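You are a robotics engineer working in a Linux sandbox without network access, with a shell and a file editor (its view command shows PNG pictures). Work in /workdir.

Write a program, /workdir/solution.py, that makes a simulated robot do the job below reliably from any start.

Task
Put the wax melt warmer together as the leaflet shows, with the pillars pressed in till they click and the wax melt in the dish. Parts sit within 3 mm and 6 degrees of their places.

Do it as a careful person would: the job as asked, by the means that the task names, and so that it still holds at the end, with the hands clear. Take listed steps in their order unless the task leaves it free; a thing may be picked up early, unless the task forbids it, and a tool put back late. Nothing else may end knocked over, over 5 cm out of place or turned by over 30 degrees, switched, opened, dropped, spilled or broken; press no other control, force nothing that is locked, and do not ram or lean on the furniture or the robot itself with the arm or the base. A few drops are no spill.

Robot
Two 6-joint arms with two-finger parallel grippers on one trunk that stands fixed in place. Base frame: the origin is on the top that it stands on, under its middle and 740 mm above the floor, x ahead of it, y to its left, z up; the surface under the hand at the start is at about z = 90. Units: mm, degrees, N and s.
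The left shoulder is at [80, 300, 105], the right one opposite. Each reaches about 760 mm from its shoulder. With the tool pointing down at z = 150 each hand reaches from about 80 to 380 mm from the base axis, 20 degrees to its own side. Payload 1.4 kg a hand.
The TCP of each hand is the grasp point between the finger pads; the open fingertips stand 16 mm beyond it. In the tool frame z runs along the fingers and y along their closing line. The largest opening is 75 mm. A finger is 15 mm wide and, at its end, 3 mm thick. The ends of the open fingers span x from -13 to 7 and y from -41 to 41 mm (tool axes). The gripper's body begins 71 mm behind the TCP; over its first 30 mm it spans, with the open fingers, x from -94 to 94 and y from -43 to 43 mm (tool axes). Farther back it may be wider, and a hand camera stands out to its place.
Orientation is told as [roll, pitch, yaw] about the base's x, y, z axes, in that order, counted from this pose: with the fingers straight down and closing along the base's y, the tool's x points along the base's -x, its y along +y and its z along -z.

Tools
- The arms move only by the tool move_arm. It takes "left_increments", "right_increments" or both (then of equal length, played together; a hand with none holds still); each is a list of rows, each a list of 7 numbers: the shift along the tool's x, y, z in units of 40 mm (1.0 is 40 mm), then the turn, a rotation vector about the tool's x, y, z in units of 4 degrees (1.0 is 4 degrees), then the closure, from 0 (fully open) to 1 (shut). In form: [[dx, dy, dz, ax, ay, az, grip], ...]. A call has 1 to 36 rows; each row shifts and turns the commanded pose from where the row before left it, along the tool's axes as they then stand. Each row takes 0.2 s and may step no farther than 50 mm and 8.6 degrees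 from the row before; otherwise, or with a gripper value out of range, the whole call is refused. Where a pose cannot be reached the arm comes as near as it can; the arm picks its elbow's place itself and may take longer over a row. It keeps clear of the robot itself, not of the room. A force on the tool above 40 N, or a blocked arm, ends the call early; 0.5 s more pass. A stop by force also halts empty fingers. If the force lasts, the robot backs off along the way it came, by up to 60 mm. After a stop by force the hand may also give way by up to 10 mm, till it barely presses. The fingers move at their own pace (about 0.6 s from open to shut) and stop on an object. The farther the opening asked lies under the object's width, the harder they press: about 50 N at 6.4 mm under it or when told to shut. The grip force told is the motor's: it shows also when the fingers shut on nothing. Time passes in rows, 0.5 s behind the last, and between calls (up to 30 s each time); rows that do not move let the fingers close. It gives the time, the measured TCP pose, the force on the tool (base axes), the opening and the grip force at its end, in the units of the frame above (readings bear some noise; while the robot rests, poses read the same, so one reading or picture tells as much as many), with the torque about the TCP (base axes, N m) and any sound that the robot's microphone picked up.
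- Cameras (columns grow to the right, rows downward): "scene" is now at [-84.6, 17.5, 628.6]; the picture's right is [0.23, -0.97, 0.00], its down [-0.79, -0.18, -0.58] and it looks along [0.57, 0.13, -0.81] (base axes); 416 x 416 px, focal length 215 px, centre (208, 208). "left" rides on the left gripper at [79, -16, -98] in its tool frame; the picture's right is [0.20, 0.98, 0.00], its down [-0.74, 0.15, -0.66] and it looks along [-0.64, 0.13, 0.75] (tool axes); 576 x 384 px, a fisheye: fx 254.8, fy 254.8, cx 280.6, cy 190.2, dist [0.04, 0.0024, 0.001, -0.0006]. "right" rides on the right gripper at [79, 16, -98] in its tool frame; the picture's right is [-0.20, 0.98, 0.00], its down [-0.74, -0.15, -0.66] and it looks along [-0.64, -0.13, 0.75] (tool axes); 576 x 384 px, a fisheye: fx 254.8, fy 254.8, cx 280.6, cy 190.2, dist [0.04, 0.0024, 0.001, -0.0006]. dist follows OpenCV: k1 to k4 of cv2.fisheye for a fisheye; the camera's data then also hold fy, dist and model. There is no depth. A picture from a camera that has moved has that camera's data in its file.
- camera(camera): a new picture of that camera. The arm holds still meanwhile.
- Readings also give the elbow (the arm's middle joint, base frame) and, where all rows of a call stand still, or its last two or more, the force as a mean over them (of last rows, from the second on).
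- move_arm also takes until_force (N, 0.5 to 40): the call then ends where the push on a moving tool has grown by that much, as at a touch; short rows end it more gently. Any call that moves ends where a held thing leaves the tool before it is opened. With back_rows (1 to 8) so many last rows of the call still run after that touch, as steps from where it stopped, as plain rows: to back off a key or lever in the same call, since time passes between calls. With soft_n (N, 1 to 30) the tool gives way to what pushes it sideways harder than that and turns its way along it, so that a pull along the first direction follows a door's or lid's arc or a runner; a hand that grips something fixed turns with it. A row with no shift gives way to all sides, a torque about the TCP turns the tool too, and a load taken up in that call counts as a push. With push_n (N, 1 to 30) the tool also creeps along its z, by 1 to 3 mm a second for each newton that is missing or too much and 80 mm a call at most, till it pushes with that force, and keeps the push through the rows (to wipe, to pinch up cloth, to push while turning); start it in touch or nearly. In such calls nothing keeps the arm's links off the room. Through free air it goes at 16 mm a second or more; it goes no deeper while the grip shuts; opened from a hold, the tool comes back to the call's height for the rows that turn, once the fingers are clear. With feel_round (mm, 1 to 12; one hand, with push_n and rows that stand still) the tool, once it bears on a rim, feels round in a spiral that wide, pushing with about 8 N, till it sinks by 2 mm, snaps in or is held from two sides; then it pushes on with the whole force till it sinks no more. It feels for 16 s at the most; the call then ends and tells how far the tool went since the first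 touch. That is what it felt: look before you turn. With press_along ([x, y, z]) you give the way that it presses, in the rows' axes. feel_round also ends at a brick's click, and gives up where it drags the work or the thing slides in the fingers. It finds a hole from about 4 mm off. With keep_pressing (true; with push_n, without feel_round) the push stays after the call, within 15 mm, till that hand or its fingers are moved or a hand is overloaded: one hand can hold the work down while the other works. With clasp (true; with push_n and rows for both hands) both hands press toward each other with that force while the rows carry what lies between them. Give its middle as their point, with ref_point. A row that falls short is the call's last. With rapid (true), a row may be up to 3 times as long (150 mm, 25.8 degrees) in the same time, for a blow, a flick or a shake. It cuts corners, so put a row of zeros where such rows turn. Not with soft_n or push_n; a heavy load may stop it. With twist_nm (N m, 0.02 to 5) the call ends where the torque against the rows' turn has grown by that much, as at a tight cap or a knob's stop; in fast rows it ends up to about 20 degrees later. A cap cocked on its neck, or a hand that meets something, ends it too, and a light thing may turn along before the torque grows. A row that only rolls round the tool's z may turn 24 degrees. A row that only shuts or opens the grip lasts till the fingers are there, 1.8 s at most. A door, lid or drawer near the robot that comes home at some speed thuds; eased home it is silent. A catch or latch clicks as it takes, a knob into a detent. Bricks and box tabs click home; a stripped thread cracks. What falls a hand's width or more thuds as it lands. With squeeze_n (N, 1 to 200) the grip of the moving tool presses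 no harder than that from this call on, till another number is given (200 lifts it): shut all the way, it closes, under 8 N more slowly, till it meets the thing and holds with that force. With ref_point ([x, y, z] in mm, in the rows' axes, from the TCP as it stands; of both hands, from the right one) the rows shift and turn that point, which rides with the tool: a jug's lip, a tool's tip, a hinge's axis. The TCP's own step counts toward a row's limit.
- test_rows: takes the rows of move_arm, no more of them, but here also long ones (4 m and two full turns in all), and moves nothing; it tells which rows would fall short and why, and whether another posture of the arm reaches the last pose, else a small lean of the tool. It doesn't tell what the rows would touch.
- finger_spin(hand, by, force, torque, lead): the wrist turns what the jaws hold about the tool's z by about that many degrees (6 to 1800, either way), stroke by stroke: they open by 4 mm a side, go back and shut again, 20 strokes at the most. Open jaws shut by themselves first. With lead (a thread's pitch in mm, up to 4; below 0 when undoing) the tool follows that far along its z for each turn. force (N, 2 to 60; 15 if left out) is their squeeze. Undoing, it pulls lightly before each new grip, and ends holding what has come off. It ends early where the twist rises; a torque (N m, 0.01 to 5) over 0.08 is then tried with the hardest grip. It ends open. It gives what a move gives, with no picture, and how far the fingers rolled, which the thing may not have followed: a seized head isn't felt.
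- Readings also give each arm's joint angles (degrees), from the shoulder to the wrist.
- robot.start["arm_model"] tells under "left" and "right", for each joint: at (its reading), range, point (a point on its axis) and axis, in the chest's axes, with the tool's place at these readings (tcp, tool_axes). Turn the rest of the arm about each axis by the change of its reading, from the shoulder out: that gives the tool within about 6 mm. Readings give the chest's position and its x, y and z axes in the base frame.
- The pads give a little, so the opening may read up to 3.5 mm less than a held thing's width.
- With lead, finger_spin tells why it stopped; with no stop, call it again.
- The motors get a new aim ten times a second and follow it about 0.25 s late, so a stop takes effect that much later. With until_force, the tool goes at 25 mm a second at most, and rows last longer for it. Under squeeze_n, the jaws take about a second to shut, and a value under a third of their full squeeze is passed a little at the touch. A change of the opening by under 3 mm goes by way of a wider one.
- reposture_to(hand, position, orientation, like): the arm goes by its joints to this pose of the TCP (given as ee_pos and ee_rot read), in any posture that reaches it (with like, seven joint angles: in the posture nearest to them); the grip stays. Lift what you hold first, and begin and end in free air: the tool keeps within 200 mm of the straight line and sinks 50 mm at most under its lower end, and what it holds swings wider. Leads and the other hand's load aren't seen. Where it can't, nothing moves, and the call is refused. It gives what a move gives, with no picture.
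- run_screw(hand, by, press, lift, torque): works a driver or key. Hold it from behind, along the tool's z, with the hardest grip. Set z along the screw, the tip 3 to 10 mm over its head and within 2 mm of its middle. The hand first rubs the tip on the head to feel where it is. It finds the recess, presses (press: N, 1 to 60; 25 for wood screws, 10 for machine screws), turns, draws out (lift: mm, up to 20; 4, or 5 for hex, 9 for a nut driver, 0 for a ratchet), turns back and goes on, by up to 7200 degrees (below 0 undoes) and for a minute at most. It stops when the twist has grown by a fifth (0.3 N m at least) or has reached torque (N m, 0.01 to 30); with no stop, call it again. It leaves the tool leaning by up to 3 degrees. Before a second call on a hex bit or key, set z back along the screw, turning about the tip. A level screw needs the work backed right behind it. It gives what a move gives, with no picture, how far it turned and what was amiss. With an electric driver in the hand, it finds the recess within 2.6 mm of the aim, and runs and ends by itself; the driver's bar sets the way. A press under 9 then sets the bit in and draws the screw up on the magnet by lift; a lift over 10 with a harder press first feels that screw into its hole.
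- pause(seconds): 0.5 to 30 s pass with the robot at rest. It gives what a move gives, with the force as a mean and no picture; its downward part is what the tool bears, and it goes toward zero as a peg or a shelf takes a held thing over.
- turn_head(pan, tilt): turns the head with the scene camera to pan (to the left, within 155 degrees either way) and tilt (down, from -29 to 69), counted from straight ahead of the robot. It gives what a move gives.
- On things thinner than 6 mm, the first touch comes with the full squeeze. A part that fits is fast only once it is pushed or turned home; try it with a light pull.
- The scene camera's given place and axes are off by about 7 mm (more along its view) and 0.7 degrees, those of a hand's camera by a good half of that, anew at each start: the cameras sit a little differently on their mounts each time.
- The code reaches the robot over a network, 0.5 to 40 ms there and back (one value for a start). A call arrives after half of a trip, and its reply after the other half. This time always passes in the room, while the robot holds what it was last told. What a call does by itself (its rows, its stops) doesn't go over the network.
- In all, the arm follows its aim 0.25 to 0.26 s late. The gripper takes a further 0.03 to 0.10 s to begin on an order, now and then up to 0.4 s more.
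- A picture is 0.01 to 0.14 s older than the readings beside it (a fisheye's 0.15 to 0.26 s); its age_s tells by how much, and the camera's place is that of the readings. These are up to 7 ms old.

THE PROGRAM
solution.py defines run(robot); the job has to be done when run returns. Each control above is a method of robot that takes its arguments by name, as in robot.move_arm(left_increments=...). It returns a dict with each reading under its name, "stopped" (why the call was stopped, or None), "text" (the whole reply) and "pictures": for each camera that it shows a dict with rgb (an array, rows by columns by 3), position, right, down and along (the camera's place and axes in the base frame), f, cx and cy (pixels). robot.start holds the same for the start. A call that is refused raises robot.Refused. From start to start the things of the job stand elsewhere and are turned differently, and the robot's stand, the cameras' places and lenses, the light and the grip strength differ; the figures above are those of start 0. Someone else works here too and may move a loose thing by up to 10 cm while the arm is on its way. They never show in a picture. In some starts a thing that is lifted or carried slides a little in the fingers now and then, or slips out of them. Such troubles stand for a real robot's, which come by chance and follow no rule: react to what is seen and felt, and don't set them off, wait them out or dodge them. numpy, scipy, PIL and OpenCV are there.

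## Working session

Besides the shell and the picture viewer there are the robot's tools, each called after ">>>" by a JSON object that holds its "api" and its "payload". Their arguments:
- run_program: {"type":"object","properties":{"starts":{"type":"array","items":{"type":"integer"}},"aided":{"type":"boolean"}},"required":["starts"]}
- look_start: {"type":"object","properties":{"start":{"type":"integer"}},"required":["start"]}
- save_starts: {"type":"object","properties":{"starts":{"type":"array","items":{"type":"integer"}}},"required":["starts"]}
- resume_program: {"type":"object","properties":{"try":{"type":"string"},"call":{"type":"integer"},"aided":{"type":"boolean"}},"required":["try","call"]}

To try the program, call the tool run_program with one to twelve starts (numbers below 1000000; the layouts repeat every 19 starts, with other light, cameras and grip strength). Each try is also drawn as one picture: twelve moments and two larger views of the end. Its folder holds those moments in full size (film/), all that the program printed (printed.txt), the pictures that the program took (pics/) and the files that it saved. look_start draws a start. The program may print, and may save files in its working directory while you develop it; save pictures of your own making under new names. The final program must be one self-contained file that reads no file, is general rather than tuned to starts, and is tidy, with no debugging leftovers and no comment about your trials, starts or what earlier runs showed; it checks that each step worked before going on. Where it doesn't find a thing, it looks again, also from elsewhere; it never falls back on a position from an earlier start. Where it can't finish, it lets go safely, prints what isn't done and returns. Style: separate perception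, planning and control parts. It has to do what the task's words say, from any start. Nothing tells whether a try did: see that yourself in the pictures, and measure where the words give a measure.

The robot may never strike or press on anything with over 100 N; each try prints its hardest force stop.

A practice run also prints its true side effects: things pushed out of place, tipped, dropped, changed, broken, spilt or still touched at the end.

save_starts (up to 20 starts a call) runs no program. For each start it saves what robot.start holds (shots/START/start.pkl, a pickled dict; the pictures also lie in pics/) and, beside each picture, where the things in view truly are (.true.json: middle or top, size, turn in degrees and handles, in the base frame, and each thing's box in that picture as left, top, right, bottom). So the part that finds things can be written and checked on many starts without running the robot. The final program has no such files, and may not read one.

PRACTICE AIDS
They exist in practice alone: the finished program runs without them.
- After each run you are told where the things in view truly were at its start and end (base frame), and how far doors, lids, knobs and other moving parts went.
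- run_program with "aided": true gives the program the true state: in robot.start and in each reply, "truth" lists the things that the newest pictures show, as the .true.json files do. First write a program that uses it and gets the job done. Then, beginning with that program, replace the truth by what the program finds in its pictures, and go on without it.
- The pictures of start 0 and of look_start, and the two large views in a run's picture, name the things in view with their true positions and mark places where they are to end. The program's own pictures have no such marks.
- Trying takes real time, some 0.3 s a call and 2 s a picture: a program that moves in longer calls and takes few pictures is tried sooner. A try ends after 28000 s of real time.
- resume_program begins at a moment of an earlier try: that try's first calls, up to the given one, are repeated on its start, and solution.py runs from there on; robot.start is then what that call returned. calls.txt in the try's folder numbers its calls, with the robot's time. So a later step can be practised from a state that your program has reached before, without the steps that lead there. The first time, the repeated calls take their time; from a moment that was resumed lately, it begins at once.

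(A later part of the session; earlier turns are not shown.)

```bash
cd /workdir; cat src/f_planning.py
```

```text
# ======================================================================================
# Planning: grips, postures and routes
# ======================================================================================

class Way(NamedTuple):
    """A way of taking a part.

    side picks the side of a ring, or shifts the fingers along a pillar that lies. Such a pillar may also
    be met at a skew, and then swings into line as the fingers shut.
    """

    heading: float
    pitch: float
    side: float
    skew: float


@dataclass
class Grip:
    """How a part is taken and set down.

    width: of what the fingers close on; opening: before they close; tips: the fingertips' height over the
    part's underside; waist: the height at which it is taken if it lies; pinch: how far beyond the TCP the
    pads meet it; entry: how deep it goes into its seat; aside: how far its middle lies from the fingers;
    lift: what draws it out of where it stands; headroom: the height over the seat at which it arrives;
    release: how far the fingers open to let it go; play: how far beside its seat it may be seen when it
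    is down; guided: whether its seat centres it; steepest: the most pitch at which it fits into its seat.
    """

    shape: Shape
    width: float
    opening: float
    tips: float
    waist: float
    pinch: float
    squeeze: float
    entry: float
    aside: float = 0.0
    lift: float = 16.0
    headroom: float = 30.0
    release: float = 10.0
    play: float = 4.5
    guided: bool = True
    steepest: float = 52.0

    def opening_for(self, part, skew=0.0):
        """The fingers open less for a part that may lie close to others."""
        cramped = part.tumbled or (part.holder and part.holder.shape is BASE)
        return min(self.width + self.release + 3.0, self.opening) + 0.6 * abs(skew) if cramped else self.opening

    def crosswise(self, part):
        return is_lying(part) and not self.aside

    def tool(self, part, way):
        """The tool's pose on a part: as near to a way of taking it as lets it close square to the axis."""
        heading, pitch, side, skew = way
        if self.crosswise(part):
            rotation = hand_rotation(heading - wrap(heading - bearing(part[:3, 2]), 180.0) + skew, pitch)
            pinch = (np.max(FINGERTIP @ -rotation[2]) - min(self.shape.radius - 2.0, 10.0)) / -rotation[2, 2]
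            return pose(apply(part, (0.0, 0.0, self.waist + 15.0 * side)) - pinch * rotation[:, 2], rotation)
        tips = self.tips
        if tilt_of(part) > 90.0:
            part = part @ self.shape.flip
            tips = tips if self.shape.reversible else max(self.shape.height - self.waist - 6.0, 3.0)
        rotation = hand_rotation(heading, pitch)
        local = part[:3, :3].T @ squaring(rotation[:, 1], part[:3, 2]) @ rotation
        reach = (local @ (0.0, side * self.aside, self.pinch)) * (1.0, 1.0, 0.0)
        return part @ pose((0.0, 0.0, tips + np.max(FINGERTIP @ -local[2])) - reach, local)

    def held(self, tool, part):
        """The part's pose in the tool frame once the fingers have shut and so centred it."""
        held = inverse(tool) @ part
        if self.shape.reversible and held[2, 2] > 0.0:
            held = held @ self.shape.flip
        if not self.aside:
            held = pose(rotation=squaring(held[:3, 2], np.array([0.0, 1.0, 0.0]))) @ held
            held[1, 3] = 0.0
        return held

    def seating_cost(self, held):
        """What speaks against setting a part into its seat the way it is held."""
        tool = inverse(held)
        pitch = 180.0 - tilt_of(tool)
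        if pitch > self.steepest or apply(tool, FINGERTIP)[:, 2].min() < 0.5 * self.tips - 2.0:
            return np.inf
        return (max(pitch - 50.0, 0.0) / 5.0) ** 2


FINGERTIP = np.array([[7.0, 0.0, 17.0], [-6.0, 0.0, 15.0]])
GRIPS = {grip.shape: grip for grip in (
    Grip(TEALIGHT, 38.0, 62.0, 6.8, 8.0, 11.0, 14.0, 5.0, headroom=22.0),
    Grip(PILLAR, 15.0, 40.0, 61.0, 58.0, 0.0, 60.0, 11.0, lift=22.0, headroom=36.0, steepest=68.0),
    Grip(RING, 29.0, 50.0, 1.3, 4.5, 11.0, 45.0, 9.0, aside=39.5, headroom=24.0),
    Grip(DISH, 58.0, 75.0, 15.0, 21.0, 7.0, 22.0, 11.0, headroom=26.0),
    Grip(MELT, 28.0, 52.0, 7.0, 9.5, 10.0, 12.0, 17.0, headroom=32.0, release=6.0, play=1.8, guided=False))}
APPROACH = 45.0


def box_points(low, high, spacing):
    """Points on the surface of a box."""
    lines = [np.linspace(a, b, int((b - a) / spacing) + 2) for a, b in zip(low, high)]
    points = np.stack(np.meshgrid(*lines), -1).reshape(-1, 3)
    return points[((points == low) | (points == high)).any(1)]


def finger_points(opening):
    points = []
    for depth in (16.0, 8.0, -2.0, -12.0, -22.0, -34.0, -46.0, -58.0):
        rear, thick = -17.5 + 0.81 * depth, 7.2 - 0.3 * depth
        across = [(x, 0.0) for x in np.linspace(rear, 8.0, int((8.0 - rear) / 12) + 2)] + [(8.0, thick), (rear / 2, thick / 2)]
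        points += [(x, sign * (opening / 2 + y), depth) for x, y in across for sign in (-1, 1)]
    return np.array(points)


class Planner:
    """Chooses postures and routes for one arm that keep its hand and load clear of everything."""

    PITCHES = (15.0, 10.0, 20.0, 5.0, 25.0, 30.0, 35.0, 40.0, -5.0, 45.0, 50.0, -12.0, -20.0, -27.0, -33.0)
    TWISTS = np.arange(-105.0, 106.0, 15.0)
    LEAST_ROOM, AMPLE_ROOM = 4.0, 20.0

    def __init__(self, model, obstacles, opening, load=None, give=0.0):
        """load is the shape of what the hand holds and its pose there. The fingers may come nearer by give."""
        self.model, self.side, self.obstacles, self.give = model, model.side, obstacles, give
        camera = box_points((-14.0,) * 3, (14.0,) * 3, 14.0) + model.mount[:3, 3]
        bracket = np.linspace(model.mount[:3, 3], (10.0, 0.0, -130.0), 6)
        self.body = np.vstack([box_points((-94.0, -66.0, -100.0), (14.0, 66.0, -60.0), 17.0),
                               box_points((-80.0, -38.0, -230.0), (-8.0, 38.0, -120.0), 38.0), camera, bracket])
        self.points = np.vstack([self.body, finger_points(opening)]
                                + ([apply(load[1], load[0].points())] if load else []))

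    def azimuth(self, point):
        return bearing(point[:2] - shoulder(self.side)[:2])

    def radius(self, point):
        return float(np.linalg.norm(point[:2] - shoulder(self.side)[:2]))

    def reaches(self, tool, margin=0.0):
        joints = self.model.joints(tool)
        return bool(np.all(joints > JOINT_LOW + margin) and np.all(joints < JOINT_HIGH - margin))

    def room(self, tool, passing=False):
        """The room round the hand and its load. At work, guided by sight, the fingers need less of it."""
        points, split = apply(tool, self.points), len(self.body)
        gaps = points[:, 2].copy()
        if not passing:
            gaps[split:] = np.where(gaps[split:] < -0.5, -self.give, np.inf)
        folded = self.radius(tool[:3, 3]) < 250.0
        for solid in self.obstacles + (link_solids(self.side, joints_for(self.side, tool))[:1] if folded else []):
            if solid.distance(tool[:3, 3]) < 200.0:
                gaps = np.minimum(gaps, solid.distance(points))
        return float(min(gaps[:split].min() - 3.0, (gaps[split:].min() + self.give) * (1.0 if passing else 2.0)))

    def posture_cost(self, tools):
        """How awkward it is to work at the first of these poses and to pass through the others."""
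        if not all(self.reaches(tool, 1.0) for tool in tools) or any(self.model.balks_at(tool) for tool in tools):
            return np.inf
        room = np.inf
        for tool in tools:
            room = min(room, self.room(tool))
            if room < self.LEAST_ROOM:
                return np.inf
        joints = self.model.joints(tools[0])
        return ((joints[5] / 55.0) ** 2 + (max(self.AMPLE_ROOM - room, 0.0) / 7.0) ** 2
                + (max(50.0 - joints[2], 0.0) / 12.0) ** 2 + (max(joints[2] - 150.0, 0.0) / 12.0) ** 2
                + (self.radius(tools[0][:3, 3]) / 400.0) ** 2)

    def taking_cost(self, grip, tool):
        return self.posture_cost([tool, backed(tool, APPROACH), raised(tool, grip.lift)])

    def _twists(self, held, place):
        """The turns about the axis of an upright place that let the hand face about away from the shoulder."""
        closing = (place @ inverse(held))[:3, 1]
        return self.azimuth(place[:3, 3]) - bearing(np.cross(closing, (0, 0, 1))) + self.TWISTS

    def _best(self, grip, tools, extra):
        costs = [cost + self.posture_cost([tool, raised(tool, grip.headroom), backed(raised(tool, 12.0), 30.0)])
                 for tool, cost in zip(tools, extra)]
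        return tools[int(np.argmin(costs))], min(costs)

    def best_seating(self, grip, held, seat):
        """The best tool pose, and its cost, that puts a held part on its seat."""
        cost, period = grip.seating_cost(held), grip.shape.period
        if not np.isfinite(cost):
            return None, cost
        turns = np.arange(0.0, 360.0, period) if period else self._twists(held, seat)
        return self._best(grip, [seat @ upright(0, 0, 0, angle) @ inverse(held) for angle in turns], [cost] * len(turns))

    def best_laying(self, grip, held, stop):
        """The best tool pose, and its cost, that lays a held part on the table. It may be let go leaning."""
        shape, lying = grip.shape, is_lying(stop)
        turns = 90.0 - bearing(inverse(held)[:3, 1]) + np.array([0.0, 180.0]) if lying else self._twists(held, stop)
        topples = abs(90.0 * lying - np.degrees(np.arctan2(2 * shape.radius, shape.height)))
        middle, tools, costs = pose(apply(held, shape.middle)), [], []
        for angle in turns:
            level = stop @ upright(0, 0, 0, angle) @ inverse(held)
            pitch = np.degrees(np.arctan2(-level[2, 0], -level[2, 2]))
            for lean in np.arange(0.0, min(0.55 * topples, 33.0, max(abs(pitch) - 20.0, 1.0)), 6.0):
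                tool = level @ middle @ pose(rotation=turn(1, lean * np.sign(pitch))) @ inverse(middle)
                tools.append(raised(tool, -shape.lowest(tool @ held)))
                costs.append((lean / 15.0) ** 2 + (12.0 if topples < 15.0 else 0.0))
        return self._best(grip, tools, costs)

    def viewpoint(self, point, twist):
        """A pose from which the hand's camera looks at a point from near by, past the fingers, or None."""
        sight = turn(1, -20.0)[:, 2]
        for distance, less, pitch in itertools.product((230.0, 290.0, 350.0), (1.0, 0.5), (0, 10, -10, 20, -20, 30, 40)):
            rotation = hand_rotation(self.azimuth(point) + less * twist, pitch)
            tool = pose(point - rotation @ (self.model.mount[:3, 3] + distance * sight), rotation)
            if self.reaches(tool, 2.0) and not self.model.balks_at(tool) and self.room(tool, True) > 15.0:
                return tool
        return None

    def perch(self, tool, radius, height):
        """A pose in the same direction from the shoulder, tipped only as far as the height needs."""
        azimuth = self.azimuth(tool[:3, 3])
        position = shoulder(self.side) * (1, 1, 0) + radius * direction(azimuth) + (0, 0, height)
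        for tip in (0.0, 5.0, -8.0, 10.0, -16.0, 15.0, 20.0, 25.0):
            perch = pose(position, turn(2, azimuth) @ turn(1, -tip) @ turn(2, -azimuth) @ tool[:3, :3])
            if self.reaches(perch, 1.0):
                return perch
        return None

    def through(self, stations):
        """Poses in short steps along the joint-space legs between stations."""
        path = [stations[0]]
        for start, end in zip(stations, stations[1:]):
            first, last = self.model.joints(start), self.model.joints(end)
            step = step_between(start, end)
            count = int(max(np.linalg.norm(step[:3]) / 22.0, np.linalg.norm(step[3:]) / 5.0,
                            np.abs(last - first).max() / 7.0, abs(last[0] - first[0]) * self.radius(end[:3, 3]) / 1300.0)) + 1
            if np.abs(step).max() > 0.05:
                path += [self.model.tool(first + (last - first) * k / count) for k in range(1, count + 1)]
        return path

    def route(self, start, goal):
        """The best way to a goal: it swings at the smaller of the two reaches and rises only as needed."""
        ends = [(tool, self.radius(tool[:3, 3]), tool[2, 3]) for tool in (start, goal)]
        inner, low = min(end[1] for end in ends), min(end[2] for end in ends)
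        swing = abs(wrap(self.azimuth(start[:3, 3]) - self.azimuth(goal[:3, 3])))
        options = [[start, goal]] if swing < 12.0 else []
        for radius, height in itertools.product({max(inner, 170.0), max(inner - 90.0, 170.0), 200.0},
                                                (low, low + 30.0, low + 60.0, 165.0, 200.0, 235.0)):
            perches = [self.perch(tool, radius, height) for tool, _, _ in ends]
            rises = [self.perch(tool, own, height) if height > level + 5.0 else None for tool, own, level in ends]
            if height >= low and all(perch is not None for perch in perches):
                for first, last in itertools.product(*[[None] + [rise] * (rise is not None) for rise in rises]):
                    options.append([station for station in (start, first, *perches, last, goal) if station is not None])
        least = min(self.room(start, True) - 1.5, self.room(goal, True) - 1.5, self.LEAST_ROOM + 2.0)
        best, best_cost = None, np.inf
        for stations in sorted(options, key=self._length):
            cost = self._length(stations) / 60.0
            if cost >= best_cost:
                break
            path = self.through(stations)
            for tool in path[1:-1]:
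                room = self.room(tool, True)
                cost += np.inf if room < least else (max(self.AMPLE_ROOM - room, 0.0) / 6.0) ** 2
                if cost >= best_cost:
                    break
            else:
                best, best_cost = path, cost
        return best or self._detour(start, goal, least)

    def _detour(self, start, goal, least):
        """Grows a tree of clear legs through random poses from each end, till the two trees meet."""
        def clear(first, last):
            return all(self.room(tool, True) >= least for tool in self.through([first, last])[1:])

        random, trees = np.random.default_rng(0), ([[start]], [[goal]])
        for growing in itertools.islice(itertools.cycle((0, 1)), 900):
            branch = trees[growing][random.integers(len(trees[growing]))]
            station = shifted(branch[-1], random.normal((0, 0, 30), 30.0)) @ step_pose(random.normal(0, (0, 0, 0, 2, 6, 10)))
            if station[2, 3] > 260.0 or not self.reaches(station, 1.0) or not clear(branch[-1], station):
                continue
            trees[growing].append(branch + [station])
            other = max(trees[1 - growing][-6:], key=lambda branch: branch[-1][2, 3])
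            if clear(station, other[-1]):
                stations = (branch + [station] + other[::-1])[::1 - 2 * growing]
                for k in range(len(stations) - 2, 0, -1):
                    if clear(stations[k - 1], stations[k + 1]):
                        del stations[k]
                return self.through(stations)
        return None

    @staticmethod
    def _length(stations):
        return sum(np.linalg.norm(step_between(start, end) * (1, 1, 1, 2, 2, 2)) for start, end in zip(stations, stations[1:]))


# ======================================================================================
# Planning: which arm moves which part where
# ======================================================================================

STEPS = (TEALIGHT, PILLAR, PILLAR, PILLAR, RING, DISH, MELT)
SEATS = {TEALIGHT: [pose((0.0, 0.0, 17.0))], PILLAR: [pose(hole + (0.0, 0.0, 11.0)) for hole in HOLES],
         RING: [pose((0.0, 0.0, 100.0))], DISH: [pose((0.0, 0.0, 98.0))], MELT: [pose((0.0, 0.0, 113.5))]}


class Dispatcher:
    """Plans transfers. A target is a Thing that is not there yet: on the base, or on the table."""

    LEAST_COST, EASY, RELAY_COST, CHANGE_COST = 2.0, 10.0, 3.0, 2.0
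    PILLAR_VARIANTS = [(side, skew) for skew in (0.0, -22.0, 22.0, -42.0, 42.0) for side in (0.0, -1.0, 1.0, -2.4, 1.6)]

    def __init__(self, world, models):
        self.world, self.models = world, models

    def obstacles(self, at, without=None):
        """What a hand keeps clear of at a part or target. On the base, that is only the other pillars."""
        stand = self.world.things.get(BASE)
        if at.holder is not stand:
            return self.world.solids(without) + FIXED_SOLIDS
        solids = [solid for thing in self.world.things.values() if thing is not stand for solid in thing.solids(without)]
        return solids + FIXED_SOLIDS + (stand.solids(without)[1:] if at.shape is PILLAR else [])

    def setting(self, model, held, target, without=None):
        """The best tool pose, and its cost, that puts a held part on a target."""
        grip = GRIPS[target.shape]
        planner = Planner(model, self.obstacles(target, without), grip.width + grip.release)
        return (planner.best_seating if target.holder else planner.best_laying)(grip, held, target.place)

    def transfer(self, model, part, target, gone=None):
        """The cost at which an arm takes a part for a target, and the best way to do that."""
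        grip, place, best, gone = GRIPS[part.shape], part.place, (np.inf, None), gone or part
        crosswise, variants = grip.crosswise(place), ((1.0, 0.0), (-1.0, 0.0)) if grip.aside else ((0.0, 0.0),)
        if crosswise and part.shape is PILLAR:
            variants = self.PILLAR_VARIANTS[:None if part is gone else 3]
        turn_matters = part.tumbled or bool(part.shape.period and target and target.holder)
        for side, skew in variants:
            taking = Planner(model, self.obstacles(part, gone), grip.opening_for(part, skew), give=2.5 * part.tumbled)
            azimuth = taking.azimuth(place[:3, 3])
            twists = wrap(bearing(place[:3, 2]) - azimuth + np.array([0.0, 180.0])) if crosswise else taking.TWISTS
            for pitch in Planner.PITCHES:
                least = (pitch / 30.0) ** 2 + abs(side) + abs(skew) / 7.0 if crosswise else ((pitch - 13.0) / 14.0) ** 2
                setting = None
                for twist in sorted(twists, key=abs):
                    if least + ((twist + skew) / 80.0) ** 2 + (0.0 if turn_matters else setting or 0.0) >= best[0]:
                        break
                    way = Way(azimuth + twist, pitch, side, skew)
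                    tool = grip.tool(place, way)
                    cost = least + taking.taking_cost(grip, tool)
                    if cost < best[0] and target and (setting is None or turn_matters):
                        setting = self.setting(model, grip.held(tool, place), target, gone)[1]
                    if cost + (setting or 0.0) < best[0]:
                        best = (cost + (setting or 0.0), way)
        return best

    def seats(self, shape, side):
        """The free seats of a shape, those farthest from an arm first."""
        stand = self.world.things[BASE]
        taken = [member.pose[:3, 3] for member in stand.members if member.shape is shape and member.seated]
        free = [Thing(shape, seat, stand) for seat in SEATS[shape]
                if all(np.linalg.norm(seat[:3, 3] - place) > 10.0 for place in taken)]
        return sorted(free, key=lambda seat: -np.linalg.norm(seat.place[:3, 3] - shoulder(side)))

    def stops(self, shape, sides, count, lying, without=None):
        """Bare places on the table that suit these arms best: to stand on and, if asked, to lie on."""
        grid, size = square_grid(280.0, 35.0) + (290.0, 0.0, 0.0), max(shape.radius, lying * shape.height / 2)
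        grid = grid[(grid[:, 0] > 120.0) & (grid[:, 0] < 420.0)]
        gaps = np.min([solid.distance(grid + (0, 0, 4.0)) for solid in self.world.solids(without) + FIXED_SOLIDS], 0)
        cost = (np.maximum(size + 70.0 - gaps, 0.0) / 20.0) ** 2 + sum(
            ((np.linalg.norm(grid - shoulder(side) * (1, 1, 0), axis=1) - 290.0) / 100.0) ** 2 for side in sides)
        places = [grid[k] for k in np.argsort(cost) if gaps[k] > size + 25.0][:count]
        stops = [Thing(shape, pose(place), tumbled=lying or shape is PILLAR) for place in places]
        for place, twist in itertools.product(places * lying, (55.0, -55.0, 0.0, 90.0, -90.0)):
            rotation = turn(2, bearing(place - shoulder(sides[-1])) + twist) @ turn(1, 90.0)
            stops.append(Thing(shape, shape.at_rest(pose(place, rotation) @ pose(-shape.middle)), tumbled=True))
        return stops

    def to_seat(self, model, part, gone=None):
        """The cost at which an arm gets a part into a seat in one move, and that seat."""
        best = (np.inf, None)
        for rank, seat in enumerate(self.seats(part.shape, model.side)):
            cost = self.transfer(model, part, seat, gone)[0] + 3.0 * rank
            best = (cost, seat) if cost < best[0] else best
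            if best[0] < self.EASY:
                break
        return best

    def onward(self, model, stop, gone):
        """The cost at which an arm gets a part from a stop into a seat. A flat part must stand up on the way."""
        if stop.shape is PILLAR or not is_lying(stop.pose):
            return self.to_seat(model, stop, gone)[0]
        standing = Thing(stop.shape, pose(stop.middle * (1, 1, 0)))
        return self.RELAY_COST + self.transfer(model, stop, standing, gone)[0] + self.onward(model, standing, gone)

    def next_move(self, shape, working):
        """The side, part and target of the next move: to the part's seat or, if that is too hard, part way."""
        def first_part(side):
            parts = [part for part in self.world.parts(shape) if not part.seated]
            return min(parts, key=lambda part: (part.holder is self.world.things.get(RACK),
                                                np.linalg.norm(part.place[:3, 3] - shoulder(side))))

        moves = []
        for side, model in self.models.items():
            cost, seat = self.to_seat(model, first_part(side))
            moves.append((cost + self.CHANGE_COST * (side != working), side, first_part(side), seat))
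        best = min(moves, key=lambda move: move[0])
        for first, second in itertools.product(self.models, self.models) if best[0] > self.EASY else ():
            part = first_part(first)
            taking = self.RELAY_COST + self.transfer(self.models[first], part, None)[0]
            for stop in self.stops(shape, (first, second), 4, tilt_of(part.place) > 45.0, part) if taking < best[0] else ():
                cost = self.RELAY_COST + self.transfer(self.models[first], part, stop)[0]
                if cost + self.LEAST_COST < best[0]:
                    cost += self.onward(self.models[second], stop, part)
                    best = min(best, (cost, first, part, stop), key=lambda move: move[0])
        return best[1:] if np.isfinite(best[0]) else None

    def target_for_load(self, side, load, to_seat):
        """A seat, or else a place on the table, that an arm can reach with what it holds."""
        seats = self.seats(load.shape, side) if to_seat else []
        for target in seats + self.stops(load.shape, (side,), 12, True):
            if np.isfinite(self.setting(self.models[side], load.pose, target)[1]):
                return target
        return None
```

```bash
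cd /workdir; cat src/e_world.py
```

```text
# ======================================================================================
# Perception: what stands where
# ======================================================================================

class Thing:
    """A part or a piece of furniture. If it stands on a holder, its pose is told in the holder's frame.

    A tumbled part need not stand upright, nor on the table.
    """

    def __init__(self, shape, where, holder=None, tumbled=False):
        self.shape, self.pose, self.holder, self.tumbled = shape, where, holder, tumbled
        self.members, self.spot, self.seated, self.seen = [], None, False, False

    @property
    def place(self):
        return self.holder.pose @ self.pose if self.holder else self.pose

    @property
    def middle(self):
        return apply(self.place, self.shape.middle)

    def solids(self, without=None):
        return [part.shape.solid().placed(part.place) for part in [self] + self.members if part is not without]

    def edges(self, eye):
        """The edges of it and its members, in its frame, without those that they hide from each other."""
        parts = [(self.shape, np.eye(4))] + [(member.shape, member.pose) for member in self.members]
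        solids = [shape.cover().placed(where) for shape, where in parts]
        rows = [moved_edges(where, shape.edges(apply(inverse(where), eye), self.tumbled)) for shape, where in parts]
        return np.vstack([own[~hidden(eye, own[:, :3], solids[:k] + solids[k + 1:], 1.5)]
                          for k, own in enumerate(rows)])


def tinted(view, shape, points):
    """Tells at which points the view shows a shape's tint."""
    if shape.tint is None:
        return np.ones(len(points), bool)
    colours = view.colours(view.pixels(points))
    return colours @ shape.tint[:3] < colours.mean(1) * (shape.tint.sum() - 0.12)


def score_attitudes(view, edges_at, points, attitudes, spacing):
    """Tries edges at points in attitudes, which are poses about a point with x toward the eye.

    Gives for each point the best score, the attitude that has it, and the bearing of the eye.
    """
    to_camera, toward = inverse(view.pose), view.pose[:3, 3] - points
    pixel = np.percentile(np.linalg.norm(toward, axis=1), 30) / view.focal
    blur = float(np.clip(np.round(1.2 * spacing / pixel) / 2, 0.6, 4.0))
    bearings = np.degrees(np.arctan2(toward[:, 1], toward[:, 0]))
    facing = to_camera[:3, :3] @ Rotation.from_euler("z", bearings[:, None], degrees=True).as_matrix()
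    typical_eye = np.array([np.median(np.hypot(toward[:, 0], toward[:, 1])), 0.0, np.median(toward[:, 2])])
    scores = []
    for attitude in attitudes:
        rows = edges_at(apply(inverse(attitude), typical_eye))
        rows = moved_edges(attitude, rows[::len(rows) // 45 + 1])
        scores.append(edge_scores(view, rows, facing, apply(to_camera, points), blur))
    return np.max(scores, 0), np.argmax(scores, 0), bearings


def score_places(view, shape, centres):
    """How well a shape fits the view when it stands at each of centres, and its best yaw there."""
    scores, yaws = np.zeros(len(centres)), np.zeros(len(centres))
    tried = tinted(view, shape, centres + (0, 0, shape.height))
    if tried.any():
        attitudes = [upright(0, 0, 0, angle) for angle in shape.turns]
        scores[tried], best, bearings = score_attitudes(view, shape.outline, centres[tried], attitudes,
                                                        max(shape.spacing, shape.lever / 25.0))
        yaws[tried] = bearings + np.take(shape.turns, best)
    if shape is not LEAFLET:
        likely = scores > 0.1
        around = direction(np.arange(0.0, 360.0, 22.5)) * (shape.radius + 10.0) + shape.middle
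        scores[likely] *= np.minimum(view.bare(view.pixels(centres[likely, None] + around)).mean(1) / 0.75, 1.0)
    return scores, yaws


class Hunt:
    """Searches some views for a part that may lie anyhow: each view makes guesses, and all of them judge.

    The part either rests on the table, or it is propped up by something near by.
    """

    GUESSES, SHAKES, FARTHEST, LEAST_MERIT, SURE_MERIT = 2, 500, 480.0, 0.25, 0.42

    def __init__(self, views, shape, solids):
        self.views, self.shape, self.solids = views, shape, solids
        self.spacing = float(np.clip(shape.radius / 6.0, 3.5, 7.0))

    def best(self, centre, reach):
        """The merit and the pose of the best find near a point."""
        grid = square_grid(reach, self.spacing) + (centre[0], centre[1], 0.0)
        grid = grid[within_reach(grid) & (np.linalg.norm((grid - centre)[:, :2], axis=1) < reach)]
        finds = []
        for resting in (True, False):
            trials = [self._trial(grid, tilt, resting) for tilt in self.shape.tilts if tilt % 90 == 0 or not resting]
            finds += [self._shake(guess, view, resting) for view in self.views for guess in self._guesses(view, trials)]
        return max(finds, key=lambda find: find[0], default=(0.0, None))

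    def _gaps(self, points):
        return np.min([solid.distance(points) for solid in self.solids] + [np.full(len(points), np.inf)], 0)

    def _trial(self, grid, tilt, resting):
        """The attitudes of one tilt, and the places where the part's middle may then be."""
        shape, size = self.shape, max(self.shape.radius, self.shape.height / 2)
        swing = max(shape.radius, shape.height) / 2 * np.sin(np.radians(tilt))
        count = int(np.pi * swing / self.spacing * (2.0 if swing < 30.0 else 1.0)) + 1
        attitudes = [pose(rotation=turn(2, 360.0 * k / count) @ turn(1, tilt)) @ pose(-shape.middle) for k in range(count)]
        floor = -shape.lowest(attitudes[0])
        heights = [floor] if resting else np.arange(floor + 20.0 * (tilt % 90 == 0), 150.0, 30.0)
        middles = np.vstack([grid + (0, 0, height) for height in heights])
        gaps = self._gaps(middles)
        return attitudes, middles[(gaps > 0.0) & (resting | (gaps < 0.8 * size))]

    def _guesses(self, view, trials):
        eye, around, tried = view.pose[:3, 3], self.solids + view.blockers_placed(), []
        for attitudes, middles in trials:
            middles = middles[view.shows(view.pixels(middles)) & (np.linalg.norm(middles - eye, axis=1) < self.FARTHEST)]
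            middles = middles[tinted(view, self.shape, middles) & view.busy(middles, self.shape.radius + 5.0)]
            middles = middles[~hidden(eye, middles, around, 0.0)]
            if len(middles):
                scores, best, bearings = score_attitudes(view, lambda eye: self.shape.edges(eye, True), middles,
                                                         attitudes, self.spacing)
                tried += [(scores[k], middles[k], upright(*middles[k], bearings[k]) @ attitudes[best[k]])
                          for k in np.argsort(-scores)[:300] if scores[k] > 0.15]
        for _ in range(self.GUESSES):
            if tried:
                _, middle, where = max(tried, key=lambda guess: guess[0])
                yield where
                aside = np.cross([guess[1] - eye for guess in tried], unit(middle - eye))
                tried = list(itertools.compress(tried, np.linalg.norm(aside, axis=1) > 0.7 * self.shape.radius + 8.0))

    def _shake(self, where, source, resting):
        """Shakes a pose ever less, on the table or along the line of sight. Gives its merit and where it settles."""
        random, shape, points = np.random.default_rng(0), self.shape, self.shape.points()
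        ray = unit(apply(where, shape.middle) - source.pose[:3, 3])
        for size, blur in ((1.0, 2.5), (0.7, 2.0), (0.45, 1.5), (0.25, 1.5), (0.12, 1.5)):
            noise = random.normal(0.0, size, (self.SHAKES, 6))
            if resting:
                shifts, turns = noise[:, :3] * (5.0, 5.0, 0.5), np.outer(noise[:, 3], where[2, :3])
            else:
                shifts, turns = 2.5 * noise[:, :3] + np.outer(18.0 * noise[:, 5], ray), noise[:, 3:]
            turns = Rotation.from_rotvec(turns * (12.0, 12.0, 0.0), degrees=True)
            rotations, middles = where[:3, :3] @ turns.as_matrix(), apply(where, shape.middle) + shifts
            positions = middles - rotations @ shape.middle
            sunk = np.maximum(-2.0 - positions[:, 2] - (rotations[:, 2] @ points.T).min(1), 0.0)
            scores = self._scores(where, rotations, positions, blur) - 0.03 * sunk
            best = np.argsort(scores)[-4:]
            where = pose(middles[best].mean(0), where[:3, :3] @ turns[best].mean().as_matrix()) @ pose(-shape.middle)
        gap = self._gaps(apply(where, points)).min()
        return float(scores.max()) * (0.5 if gap < -9.0 else 1.0 if resting else 0.88 if gap < 6.0 else 0.5), where

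    def _scores(self, where, rotations, positions, blur):
        """How well poses near a given one meet all views, the nearer ones counting more."""
        total, weights = np.zeros(len(positions)), 0.3
        for view in self.views:
            eye, to_camera = view.pose[:3, 3], inverse(view.pose)
            rows = self.shape.edges(apply(inverse(where), eye), True)
            points = apply(where, rows[:, :3])
            shown = view.shows(view.pixels(points)) & ~hidden(eye, points, self.solids + view.blockers_placed(), 1.5)
            if shown.sum() >= 10:
                weight, rows = shown.mean() * min(250.0 / np.linalg.norm(where[:3, 3] - eye), 1.0) ** 2, rows[shown]
                total += weight * edge_scores(view, rows[::len(rows) // 50 + 1], to_camera[:3, :3] @ rotations,
                                              apply(to_camera, positions), blur)
                weights += weight
        return total / weights


def within_reach(points):
    """Tells which points of the table lie before the robot and could be reached by an arm."""
    reach = np.min([np.linalg.norm(points[:, :2] - shoulder(side)[:2], axis=1) for side in SIDES], 0)
    return (reach > 70.0) & (reach < 680.0) & (points[:, 0] > 20.0) & (np.hypot(points[:, 0], points[:, 1]) > 70.0)


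class World:
    """Keeps the things, finds them in views and learns the robot's errors from each sighting."""

    GOOD_SHARE, GOOD_COUNT, MOST_SURPRISE = 0.55, 16, 5.0

    def __init__(self, cameras):
        self.things, self.calibration = {}, Calibration(cameras)

    def solids(self, without=None):
        return [solid for thing in self.things.values() for solid in thing.solids(without)]

    def add(self, part):
        if part.holder:
            part.holder.members.append(part)
        else:
            self.things[part.shape] = part

    def remove(self, part):
        if part.holder:
            part.holder.members.remove(part)
        else:
            del self.things[part.shape]

    def parts(self, shape):
        return [part for thing in self.things.values() for part in [thing] + thing.members if part.shape is shape]

    def place(self, view):
        view.pose = view.camera.place(view)[0]

    def sight_fingers(self, view, opening):
        """Learns from the open fingers in a view how the camera sits on its hand."""
        expected, covariance = self.calibration.expect(view, None)
        rows = finger_edges(inverse(expected)[:3, 3], opening)
        places = np.vstack([square_grid(10.0, 1.25) + (0, 0, depth) for depth in range(-15, 16, 3)]) + expected[:3, 3]
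        scores = edge_scores(view, rows, np.broadcast_to(expected[:3, :3], (len(places), 3, 3)), places, 2.5)
        fit = Fit(view, lambda where: rows, expected, covariance, pose(places[scores.argmax()], expected[:3, :3]))
        if fit.share < 0.8 or fit.surprise > self.MOST_SURPRISE:
            return False
        self.calibration.add(view, None, fit)
        return True

    def sight_held(self, view, load):
        """Fits a part in the fingers, also if it has slid or turned there. Gives the fit, if any."""
        to_camera, carry = inverse(view.camera.mount), adjoint(inverse(load.gripped))
        around = view.fingers + [solid.placed(inverse(view.pose)) for solid in self.solids()]

        def edges_at(where):
            rows = load.shape.edges(inverse(where)[:3, 3])
            return rows[~hidden(np.zeros(3), apply(where, rows[:, :3]), around, 0.5)]

        def fitted(expected, spread):
            return Fit(view, edges_at, to_camera @ expected, (carry * np.square(spread)) @ carry.T,
                       reaches=(3, 3, 2, 2), tolerance=load.shape.tolerance)

        fit = fitted(load.gripped, load.spread)
        down = -(view.pose @ to_camera)[2, :3] * (1.0, 0.0, 1.0)
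        sinks = np.arange(-5.0, 1.1) if load.borne else np.arange(-3.0, 12.1)
        slips = np.array(list(itertools.product(sinks, np.arange(-3.0, 3.1), np.arange(-20.0, 20.1))))
        pinch = pose((0.0, 0.0, 10.0))
        turned = {angle: pinch @ pose(rotation=turn(1, angle)) @ inverse(pinch) @ load.gripped for angle in set(slips[:, 2])}
        slid = np.array([turned[angle] for angle in slips[:, 2]])
        slid[:, :3, 3] += np.outer(slips[:, 0], down) + np.outer(slips[:, 1], np.cross((0, 1, 0), down))
        seen = to_camera @ slid
        scores = edge_scores(view, edges_at(to_camera @ load.gripped), seen[:, :3, :3], seen[:, :3, 3], 1.0)
        guess = slid[np.argmax(scores - np.abs(slips) @ (0.003, 0.012, 0.003))]
        other = fitted(guess, load.spread)
        if other.count > 1.1 * fit.count + 2 and other.share > fit.share and self._good(other):
            fit, load.gripped = other, view.camera.mount @ other.pose
        if not self._good(fit):
            return None
        load.pose = view.camera.mount @ fit.pose
        return fit

    def sight_member(self, view, member):
        """Fits one member on its own, just after its holder was sighted. Gives its pose in the holder's frame."""
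        to_camera = inverse(view.pose)
        around = [solid.placed(to_camera) for solid in self.solids(without=member)] + view.blockers
        middle = apply(to_camera @ member.place, (0.0, 0.0, member.shape.height - 1.0))
        around = [solid for solid in around if solid.distance(middle) > 0.0 or isinstance(solid, Cup)]

        def edges_at(where):
            rows = member.shape.edges(inverse(where)[:3, 3])
            return rows[~hidden(np.zeros(3), apply(where, rows[:, :3]), around, 1.5)]

        expected = to_camera @ member.place
        for start, spread in ((expected, (1.0, 1.0, 0.4, 0.4, 0.4, 1.0)),
                              (self._slide(view, edges_at, expected, 10.0), (5.0, 5.0, 1.5, 2.0, 2.0, 2.0))):
            fit = Fit(view, edges_at, expected, np.diag(spread) ** 2, start, tolerance=member.shape.tolerance)
            if self._good(fit):
                return inverse(member.holder.pose) @ view.pose @ fit.pose
        return None

    def _good(self, fit):
        return fit.share >= self.GOOD_SHARE and fit.count >= self.GOOD_COUNT and fit.surprise <= self.MOST_SURPRISE

    def locate(self, view, thing):
        """Finds a thing in a view, where it was or wherever nearby it has been moved to."""
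        if self.sight(view, thing):
            return True
        if thing.tumbled:
            hunt = Hunt([self.unexplained(view, thing)], thing.shape, self.solids(without=thing))
            merit, where = hunt.best(thing.middle, 120.0)
            return merit > Hunt.SURE_MERIT and bool(self.sight(view, thing, where))
        return bool(self.discover([view], thing.shape, 2.0, centre=thing.pose[:3, 3], reach=150.0, slack=0.0))

    def hunt(self, views, shape, centre, leniency):
        """Searches the views for a part that may lie anyhow: near a point, and in doubt all over the table."""
        hunt = Hunt([self.unexplained(view) for view in views], shape, self.solids())
        merit, where = hunt.best(centre, 200.0)
        if merit < Hunt.SURE_MERIT:
            farther, elsewhere = hunt.best(centre, 700.0)
            merit, where = (farther, elsewhere) if farther > merit + 0.1 else (merit, where)
        if merit * leniency >= Hunt.LEAST_MERIT:
            self.add(Thing(shape, where, tumbled=True))

    def unexplained(self, view, sought=None):
        """A view without the edges of the things whose places are known."""
        self.place(view)
        edges = [moved_edges(thing.pose, self.visible_edges(view, thing)(inverse(view.pose) @ thing.pose))
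                 for thing in self.things.values() if thing is not sought]
        return view.without(np.vstack([np.zeros((0, 14))] + edges)[:, :3])

    def sight_landmarks(self, view):
        """Learns from the things at rest in a view where its camera is."""
        for thing in self.things.values():
            if thing.spot and not thing.tumbled and thing.shape is not LEAFLET and view.shows(view.pixels(thing.middle)):
                self.sight(view, thing)
                thing.pose = thing.spot.pose

    def take_stock(self, views, shape, leniency):
        """Finds a shape in views from all round: where it was, near there, or anywhere on the table."""
        views = [view for view in views if shape is not LEAFLET or view.joints is None]
        thing, found = self.things.get(shape), False
        if thing:
            nearest = sorted(views, key=lambda view: np.linalg.norm(view.pose[:3, 3] - thing.pose[:3, 3]))
            found = (sum(self.sight(view, thing) is not None for view in nearest) >= min(len(views) - 1, 2)
                     or self.discover(views, shape, 2.0, centre=thing.pose[:3, 3], reach=150.0, slack=shape.slack))
        if not found:
            self.discover(views, shape, leniency, slack=shape.slack)
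        for thing in self.things.values():
            thing.pose = thing.spot.pose if thing.spot else thing.pose

    def discover(self, views, shape, leniency=1.0, **region):
        """Searches the views for a shape and keeps the first find that bears a closer fit."""
        for merit, where in self.search(views, shape, **region):
            if merit * leniency < shape.least_merit:
                break
            thing = self.things.get(shape) or Thing(shape, where)
            if shape is RACK and shape not in self.things:
                thing.members = [Thing(PILLAR, slot, thing) for slot in RACK.slots]
            yaw = bearing(thing.pose[:2, 0])
            if len(shape.turns) > 1:
                yaw += wrap(bearing(where[:2, 0]) - yaw, shape.period)
            where = upright(where[0, 3], where[1, 3], 0.0, yaw)
            found = False
            for view in sorted(views, key=lambda view: np.linalg.norm(view.pose[:3, 3] - where[:3, 3])):
                found = self.sight(view, thing, None if found else where) is not None or found
            if found:
                self.things[shape], thing.pose = thing, thing.spot.pose if len(views) > 1 else thing.pose
                return thing
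        return None

    def search(self, views, shape, centre=(350.0, 50.0, 0.0), reach=560.0, slack=6.0):
        """The likeliest places of a shape on the table, over all views, as scores and poses."""
        grid = square_grid(reach, shape.spacing) + (centre[0], centre[1], 0.0)
        side, grow = int(round(len(grid) ** 0.5)), 2 * int(slack / shape.spacing) + 1
        others = [solid for thing in self.things.values() if thing.shape is not shape for solid in thing.solids()]
        free = np.flatnonzero(within_reach(grid))
        for solid in others:
            free = free[solid.distance(grid[free] + (0, 0, 4.0)) > -2.0]
        total, count, best, yaws, first, second = np.zeros((6, len(grid)))
        for view in views:
            self.place(view)
            tops = grid[free] + (0, 0, shape.height)
            shown = view.shows(view.pixels(tops))
            seen = free[shown][~hidden(view.pose[:3, 3], tops[shown], others + view.blockers_placed(), 2.0)]
            scores = np.zeros(len(grid))
            scores[seen], turned = score_places(view, shape, grid[seen])
            yaws[seen] = np.where(scores[seen] > best[seen], turned, yaws[seen])
            best = np.maximum(best, scores)
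            scores = cv2.dilate(scores.reshape(side, side), np.ones((grow, grow))).ravel()
            first, second = np.maximum(first, scores), np.maximum(second, np.minimum(first, scores))
            total[seen] += scores[seen]
            count[seen] += 1
        merit, found = (total / (count + 0.3) + np.where(count > 1, second, 0.7 * first)) / 2, []
        while len(found) < 4 and merit.max() > 0.1:
            away = np.linalg.norm(grid - grid[merit.argmax()], axis=1)
            index = np.argmax(np.where(away <= 1.5 * slack + shape.spacing, best, 0.0))
            found.append((float(merit.max()), upright(*grid[index], yaws[index])))
            merit[away < shape.radius + 2 * slack + 10.0] = 0.0
        return found

    def visible_edges(self, view, thing):
        """A function that gives the edges of a thing that the view can show at a pose in its frame."""
        to_camera = inverse(view.pose)
        solids = [solid.placed(to_camera) for other in self.things.values() if other is not thing
                  for solid in other.solids()] + view.blockers

        def edges_at(where):
            rows = thing.edges(inverse(where)[:3, 3])
            return rows[~hidden(np.zeros(3), apply(where, rows[:, :3]), solids, 2.5)]
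        return edges_at

    def sight(self, view, thing, guess=None):
        """Fits a thing near its last place, or near guess, and notes where it is. Gives the fit, if any."""
        self.place(view)
        shape, edges_at = thing.shape, self.visible_edges(view, thing)
        known = thing.spot if guess is None else None
        spot = known or Spot(shape, thing.pose if guess is None else guess, 4.0, not thing.tumbled)
        expected, covariance = self.calibration.expect(view, spot)
        start = self._slide(view, edges_at, expected, np.clip(3 * np.sqrt(covariance[:3, :3].trace()), 6.0, 60.0))
        if start is None:
            return None
        if thing.tumbled:
            start = self._tumble(view, shape, edges_at, start)
        if shape.period:
            start = self._spin(view, thing, edges_at, start)
        spots = [known] * bool(known) + [Spot(shape, view.pose @ start)]
        for spot in spots + [Spot(shape, view.pose @ start, 15.0, False)] * thing.tumbled:
            expected, covariance = self.calibration.expect(view, spot)
            fit = Fit(view, edges_at, expected, covariance, start if shape.period else spun_like(start, expected),
                      tolerance=shape.tolerance)
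            if self._good(fit):
                self.calibration.add(view, spot, fit)
                self.place(view)
                thing.spot, thing.pose = spot, view.pose @ fit.pose
                return fit
        return None

    @staticmethod
    def _slide(view, edges_at, where, reach):
        """Slides a pose over the table to where its edges meet the picture best."""
        rows = edges_at(where)
        if len(rows) < 12:
            return None
        pixel = np.linalg.norm(where[:3, 3]) / view.focal
        blur = 1.5 if reach < 15 * pixel else 2.5
        places = where[:3, 3] + square_grid(reach, max(blur * pixel * 0.8, reach / 25)) @ view.pose[:3, :3]
        scores = edge_scores(view, rows[::len(rows) // 120 + 1],
                             np.broadcast_to(where[:3, :3], (len(places), 3, 3)), places, blur)
        return pose(places[scores.argmax()], where[:3, :3])

    @staticmethod
    def _tumble(view, shape, edges_at, where):
        """Lets a pose tilt freely. A pillar, whose ends are alike from afar, is also tried end over end."""
        fits = [Fit(view, edges_at, start, np.diag([8.0, 8.0, 8.0, 10.0, 10.0, 0.1]) ** 2, reaches=(7, 6, 5, 4, 3, 2),
                    tolerance=shape.tolerance) for start in (where, where @ shape.flip)[:1 + (shape is PILLAR)]]
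        return max(fits, key=lambda fit: fit.count * (1.7 - 0.7 / max(fit.share, 0.1)) + 3.0 * (fit is fits[0])).pose

    @staticmethod
    def _spin(view, thing, edges_at, where):
        """Turns a pose to the yaw at which its edges meet the picture best."""
        if thing.shape in (BASE, RING):
            where = Fit(view, edges_at, where, np.diag([5.0, 5.0, 3.0, 1.0, 1.0, 0.1]) ** 2, reaches=(4, 3)).pose
        half = 60.0 if thing.shape in (BASE, RING) else 12.0
        eye = inverse(where)[:3, 3]
        rows = [thing.shape.marks(eye) if half > 12 else thing.shape.edges(eye)]
        rows += [moved_edges(member.pose, member.shape.edges(apply(inverse(member.pose), eye)))
                 for member in thing.members if member.shape is PILLAR]
        angles = np.arange(-half, half, 1.0)
        spins = where[:3, :3] @ Rotation.from_euler("z", angles[:, None], degrees=True).as_matrix()
        scores = edge_scores(view, np.vstack(rows), spins, np.broadcast_to(where[:3, 3], (len(angles), 3)), 1.0)
        return pose(where[:3, 3], spins[np.argmax(scores - 0.03 * np.abs(angles) / half)])
```

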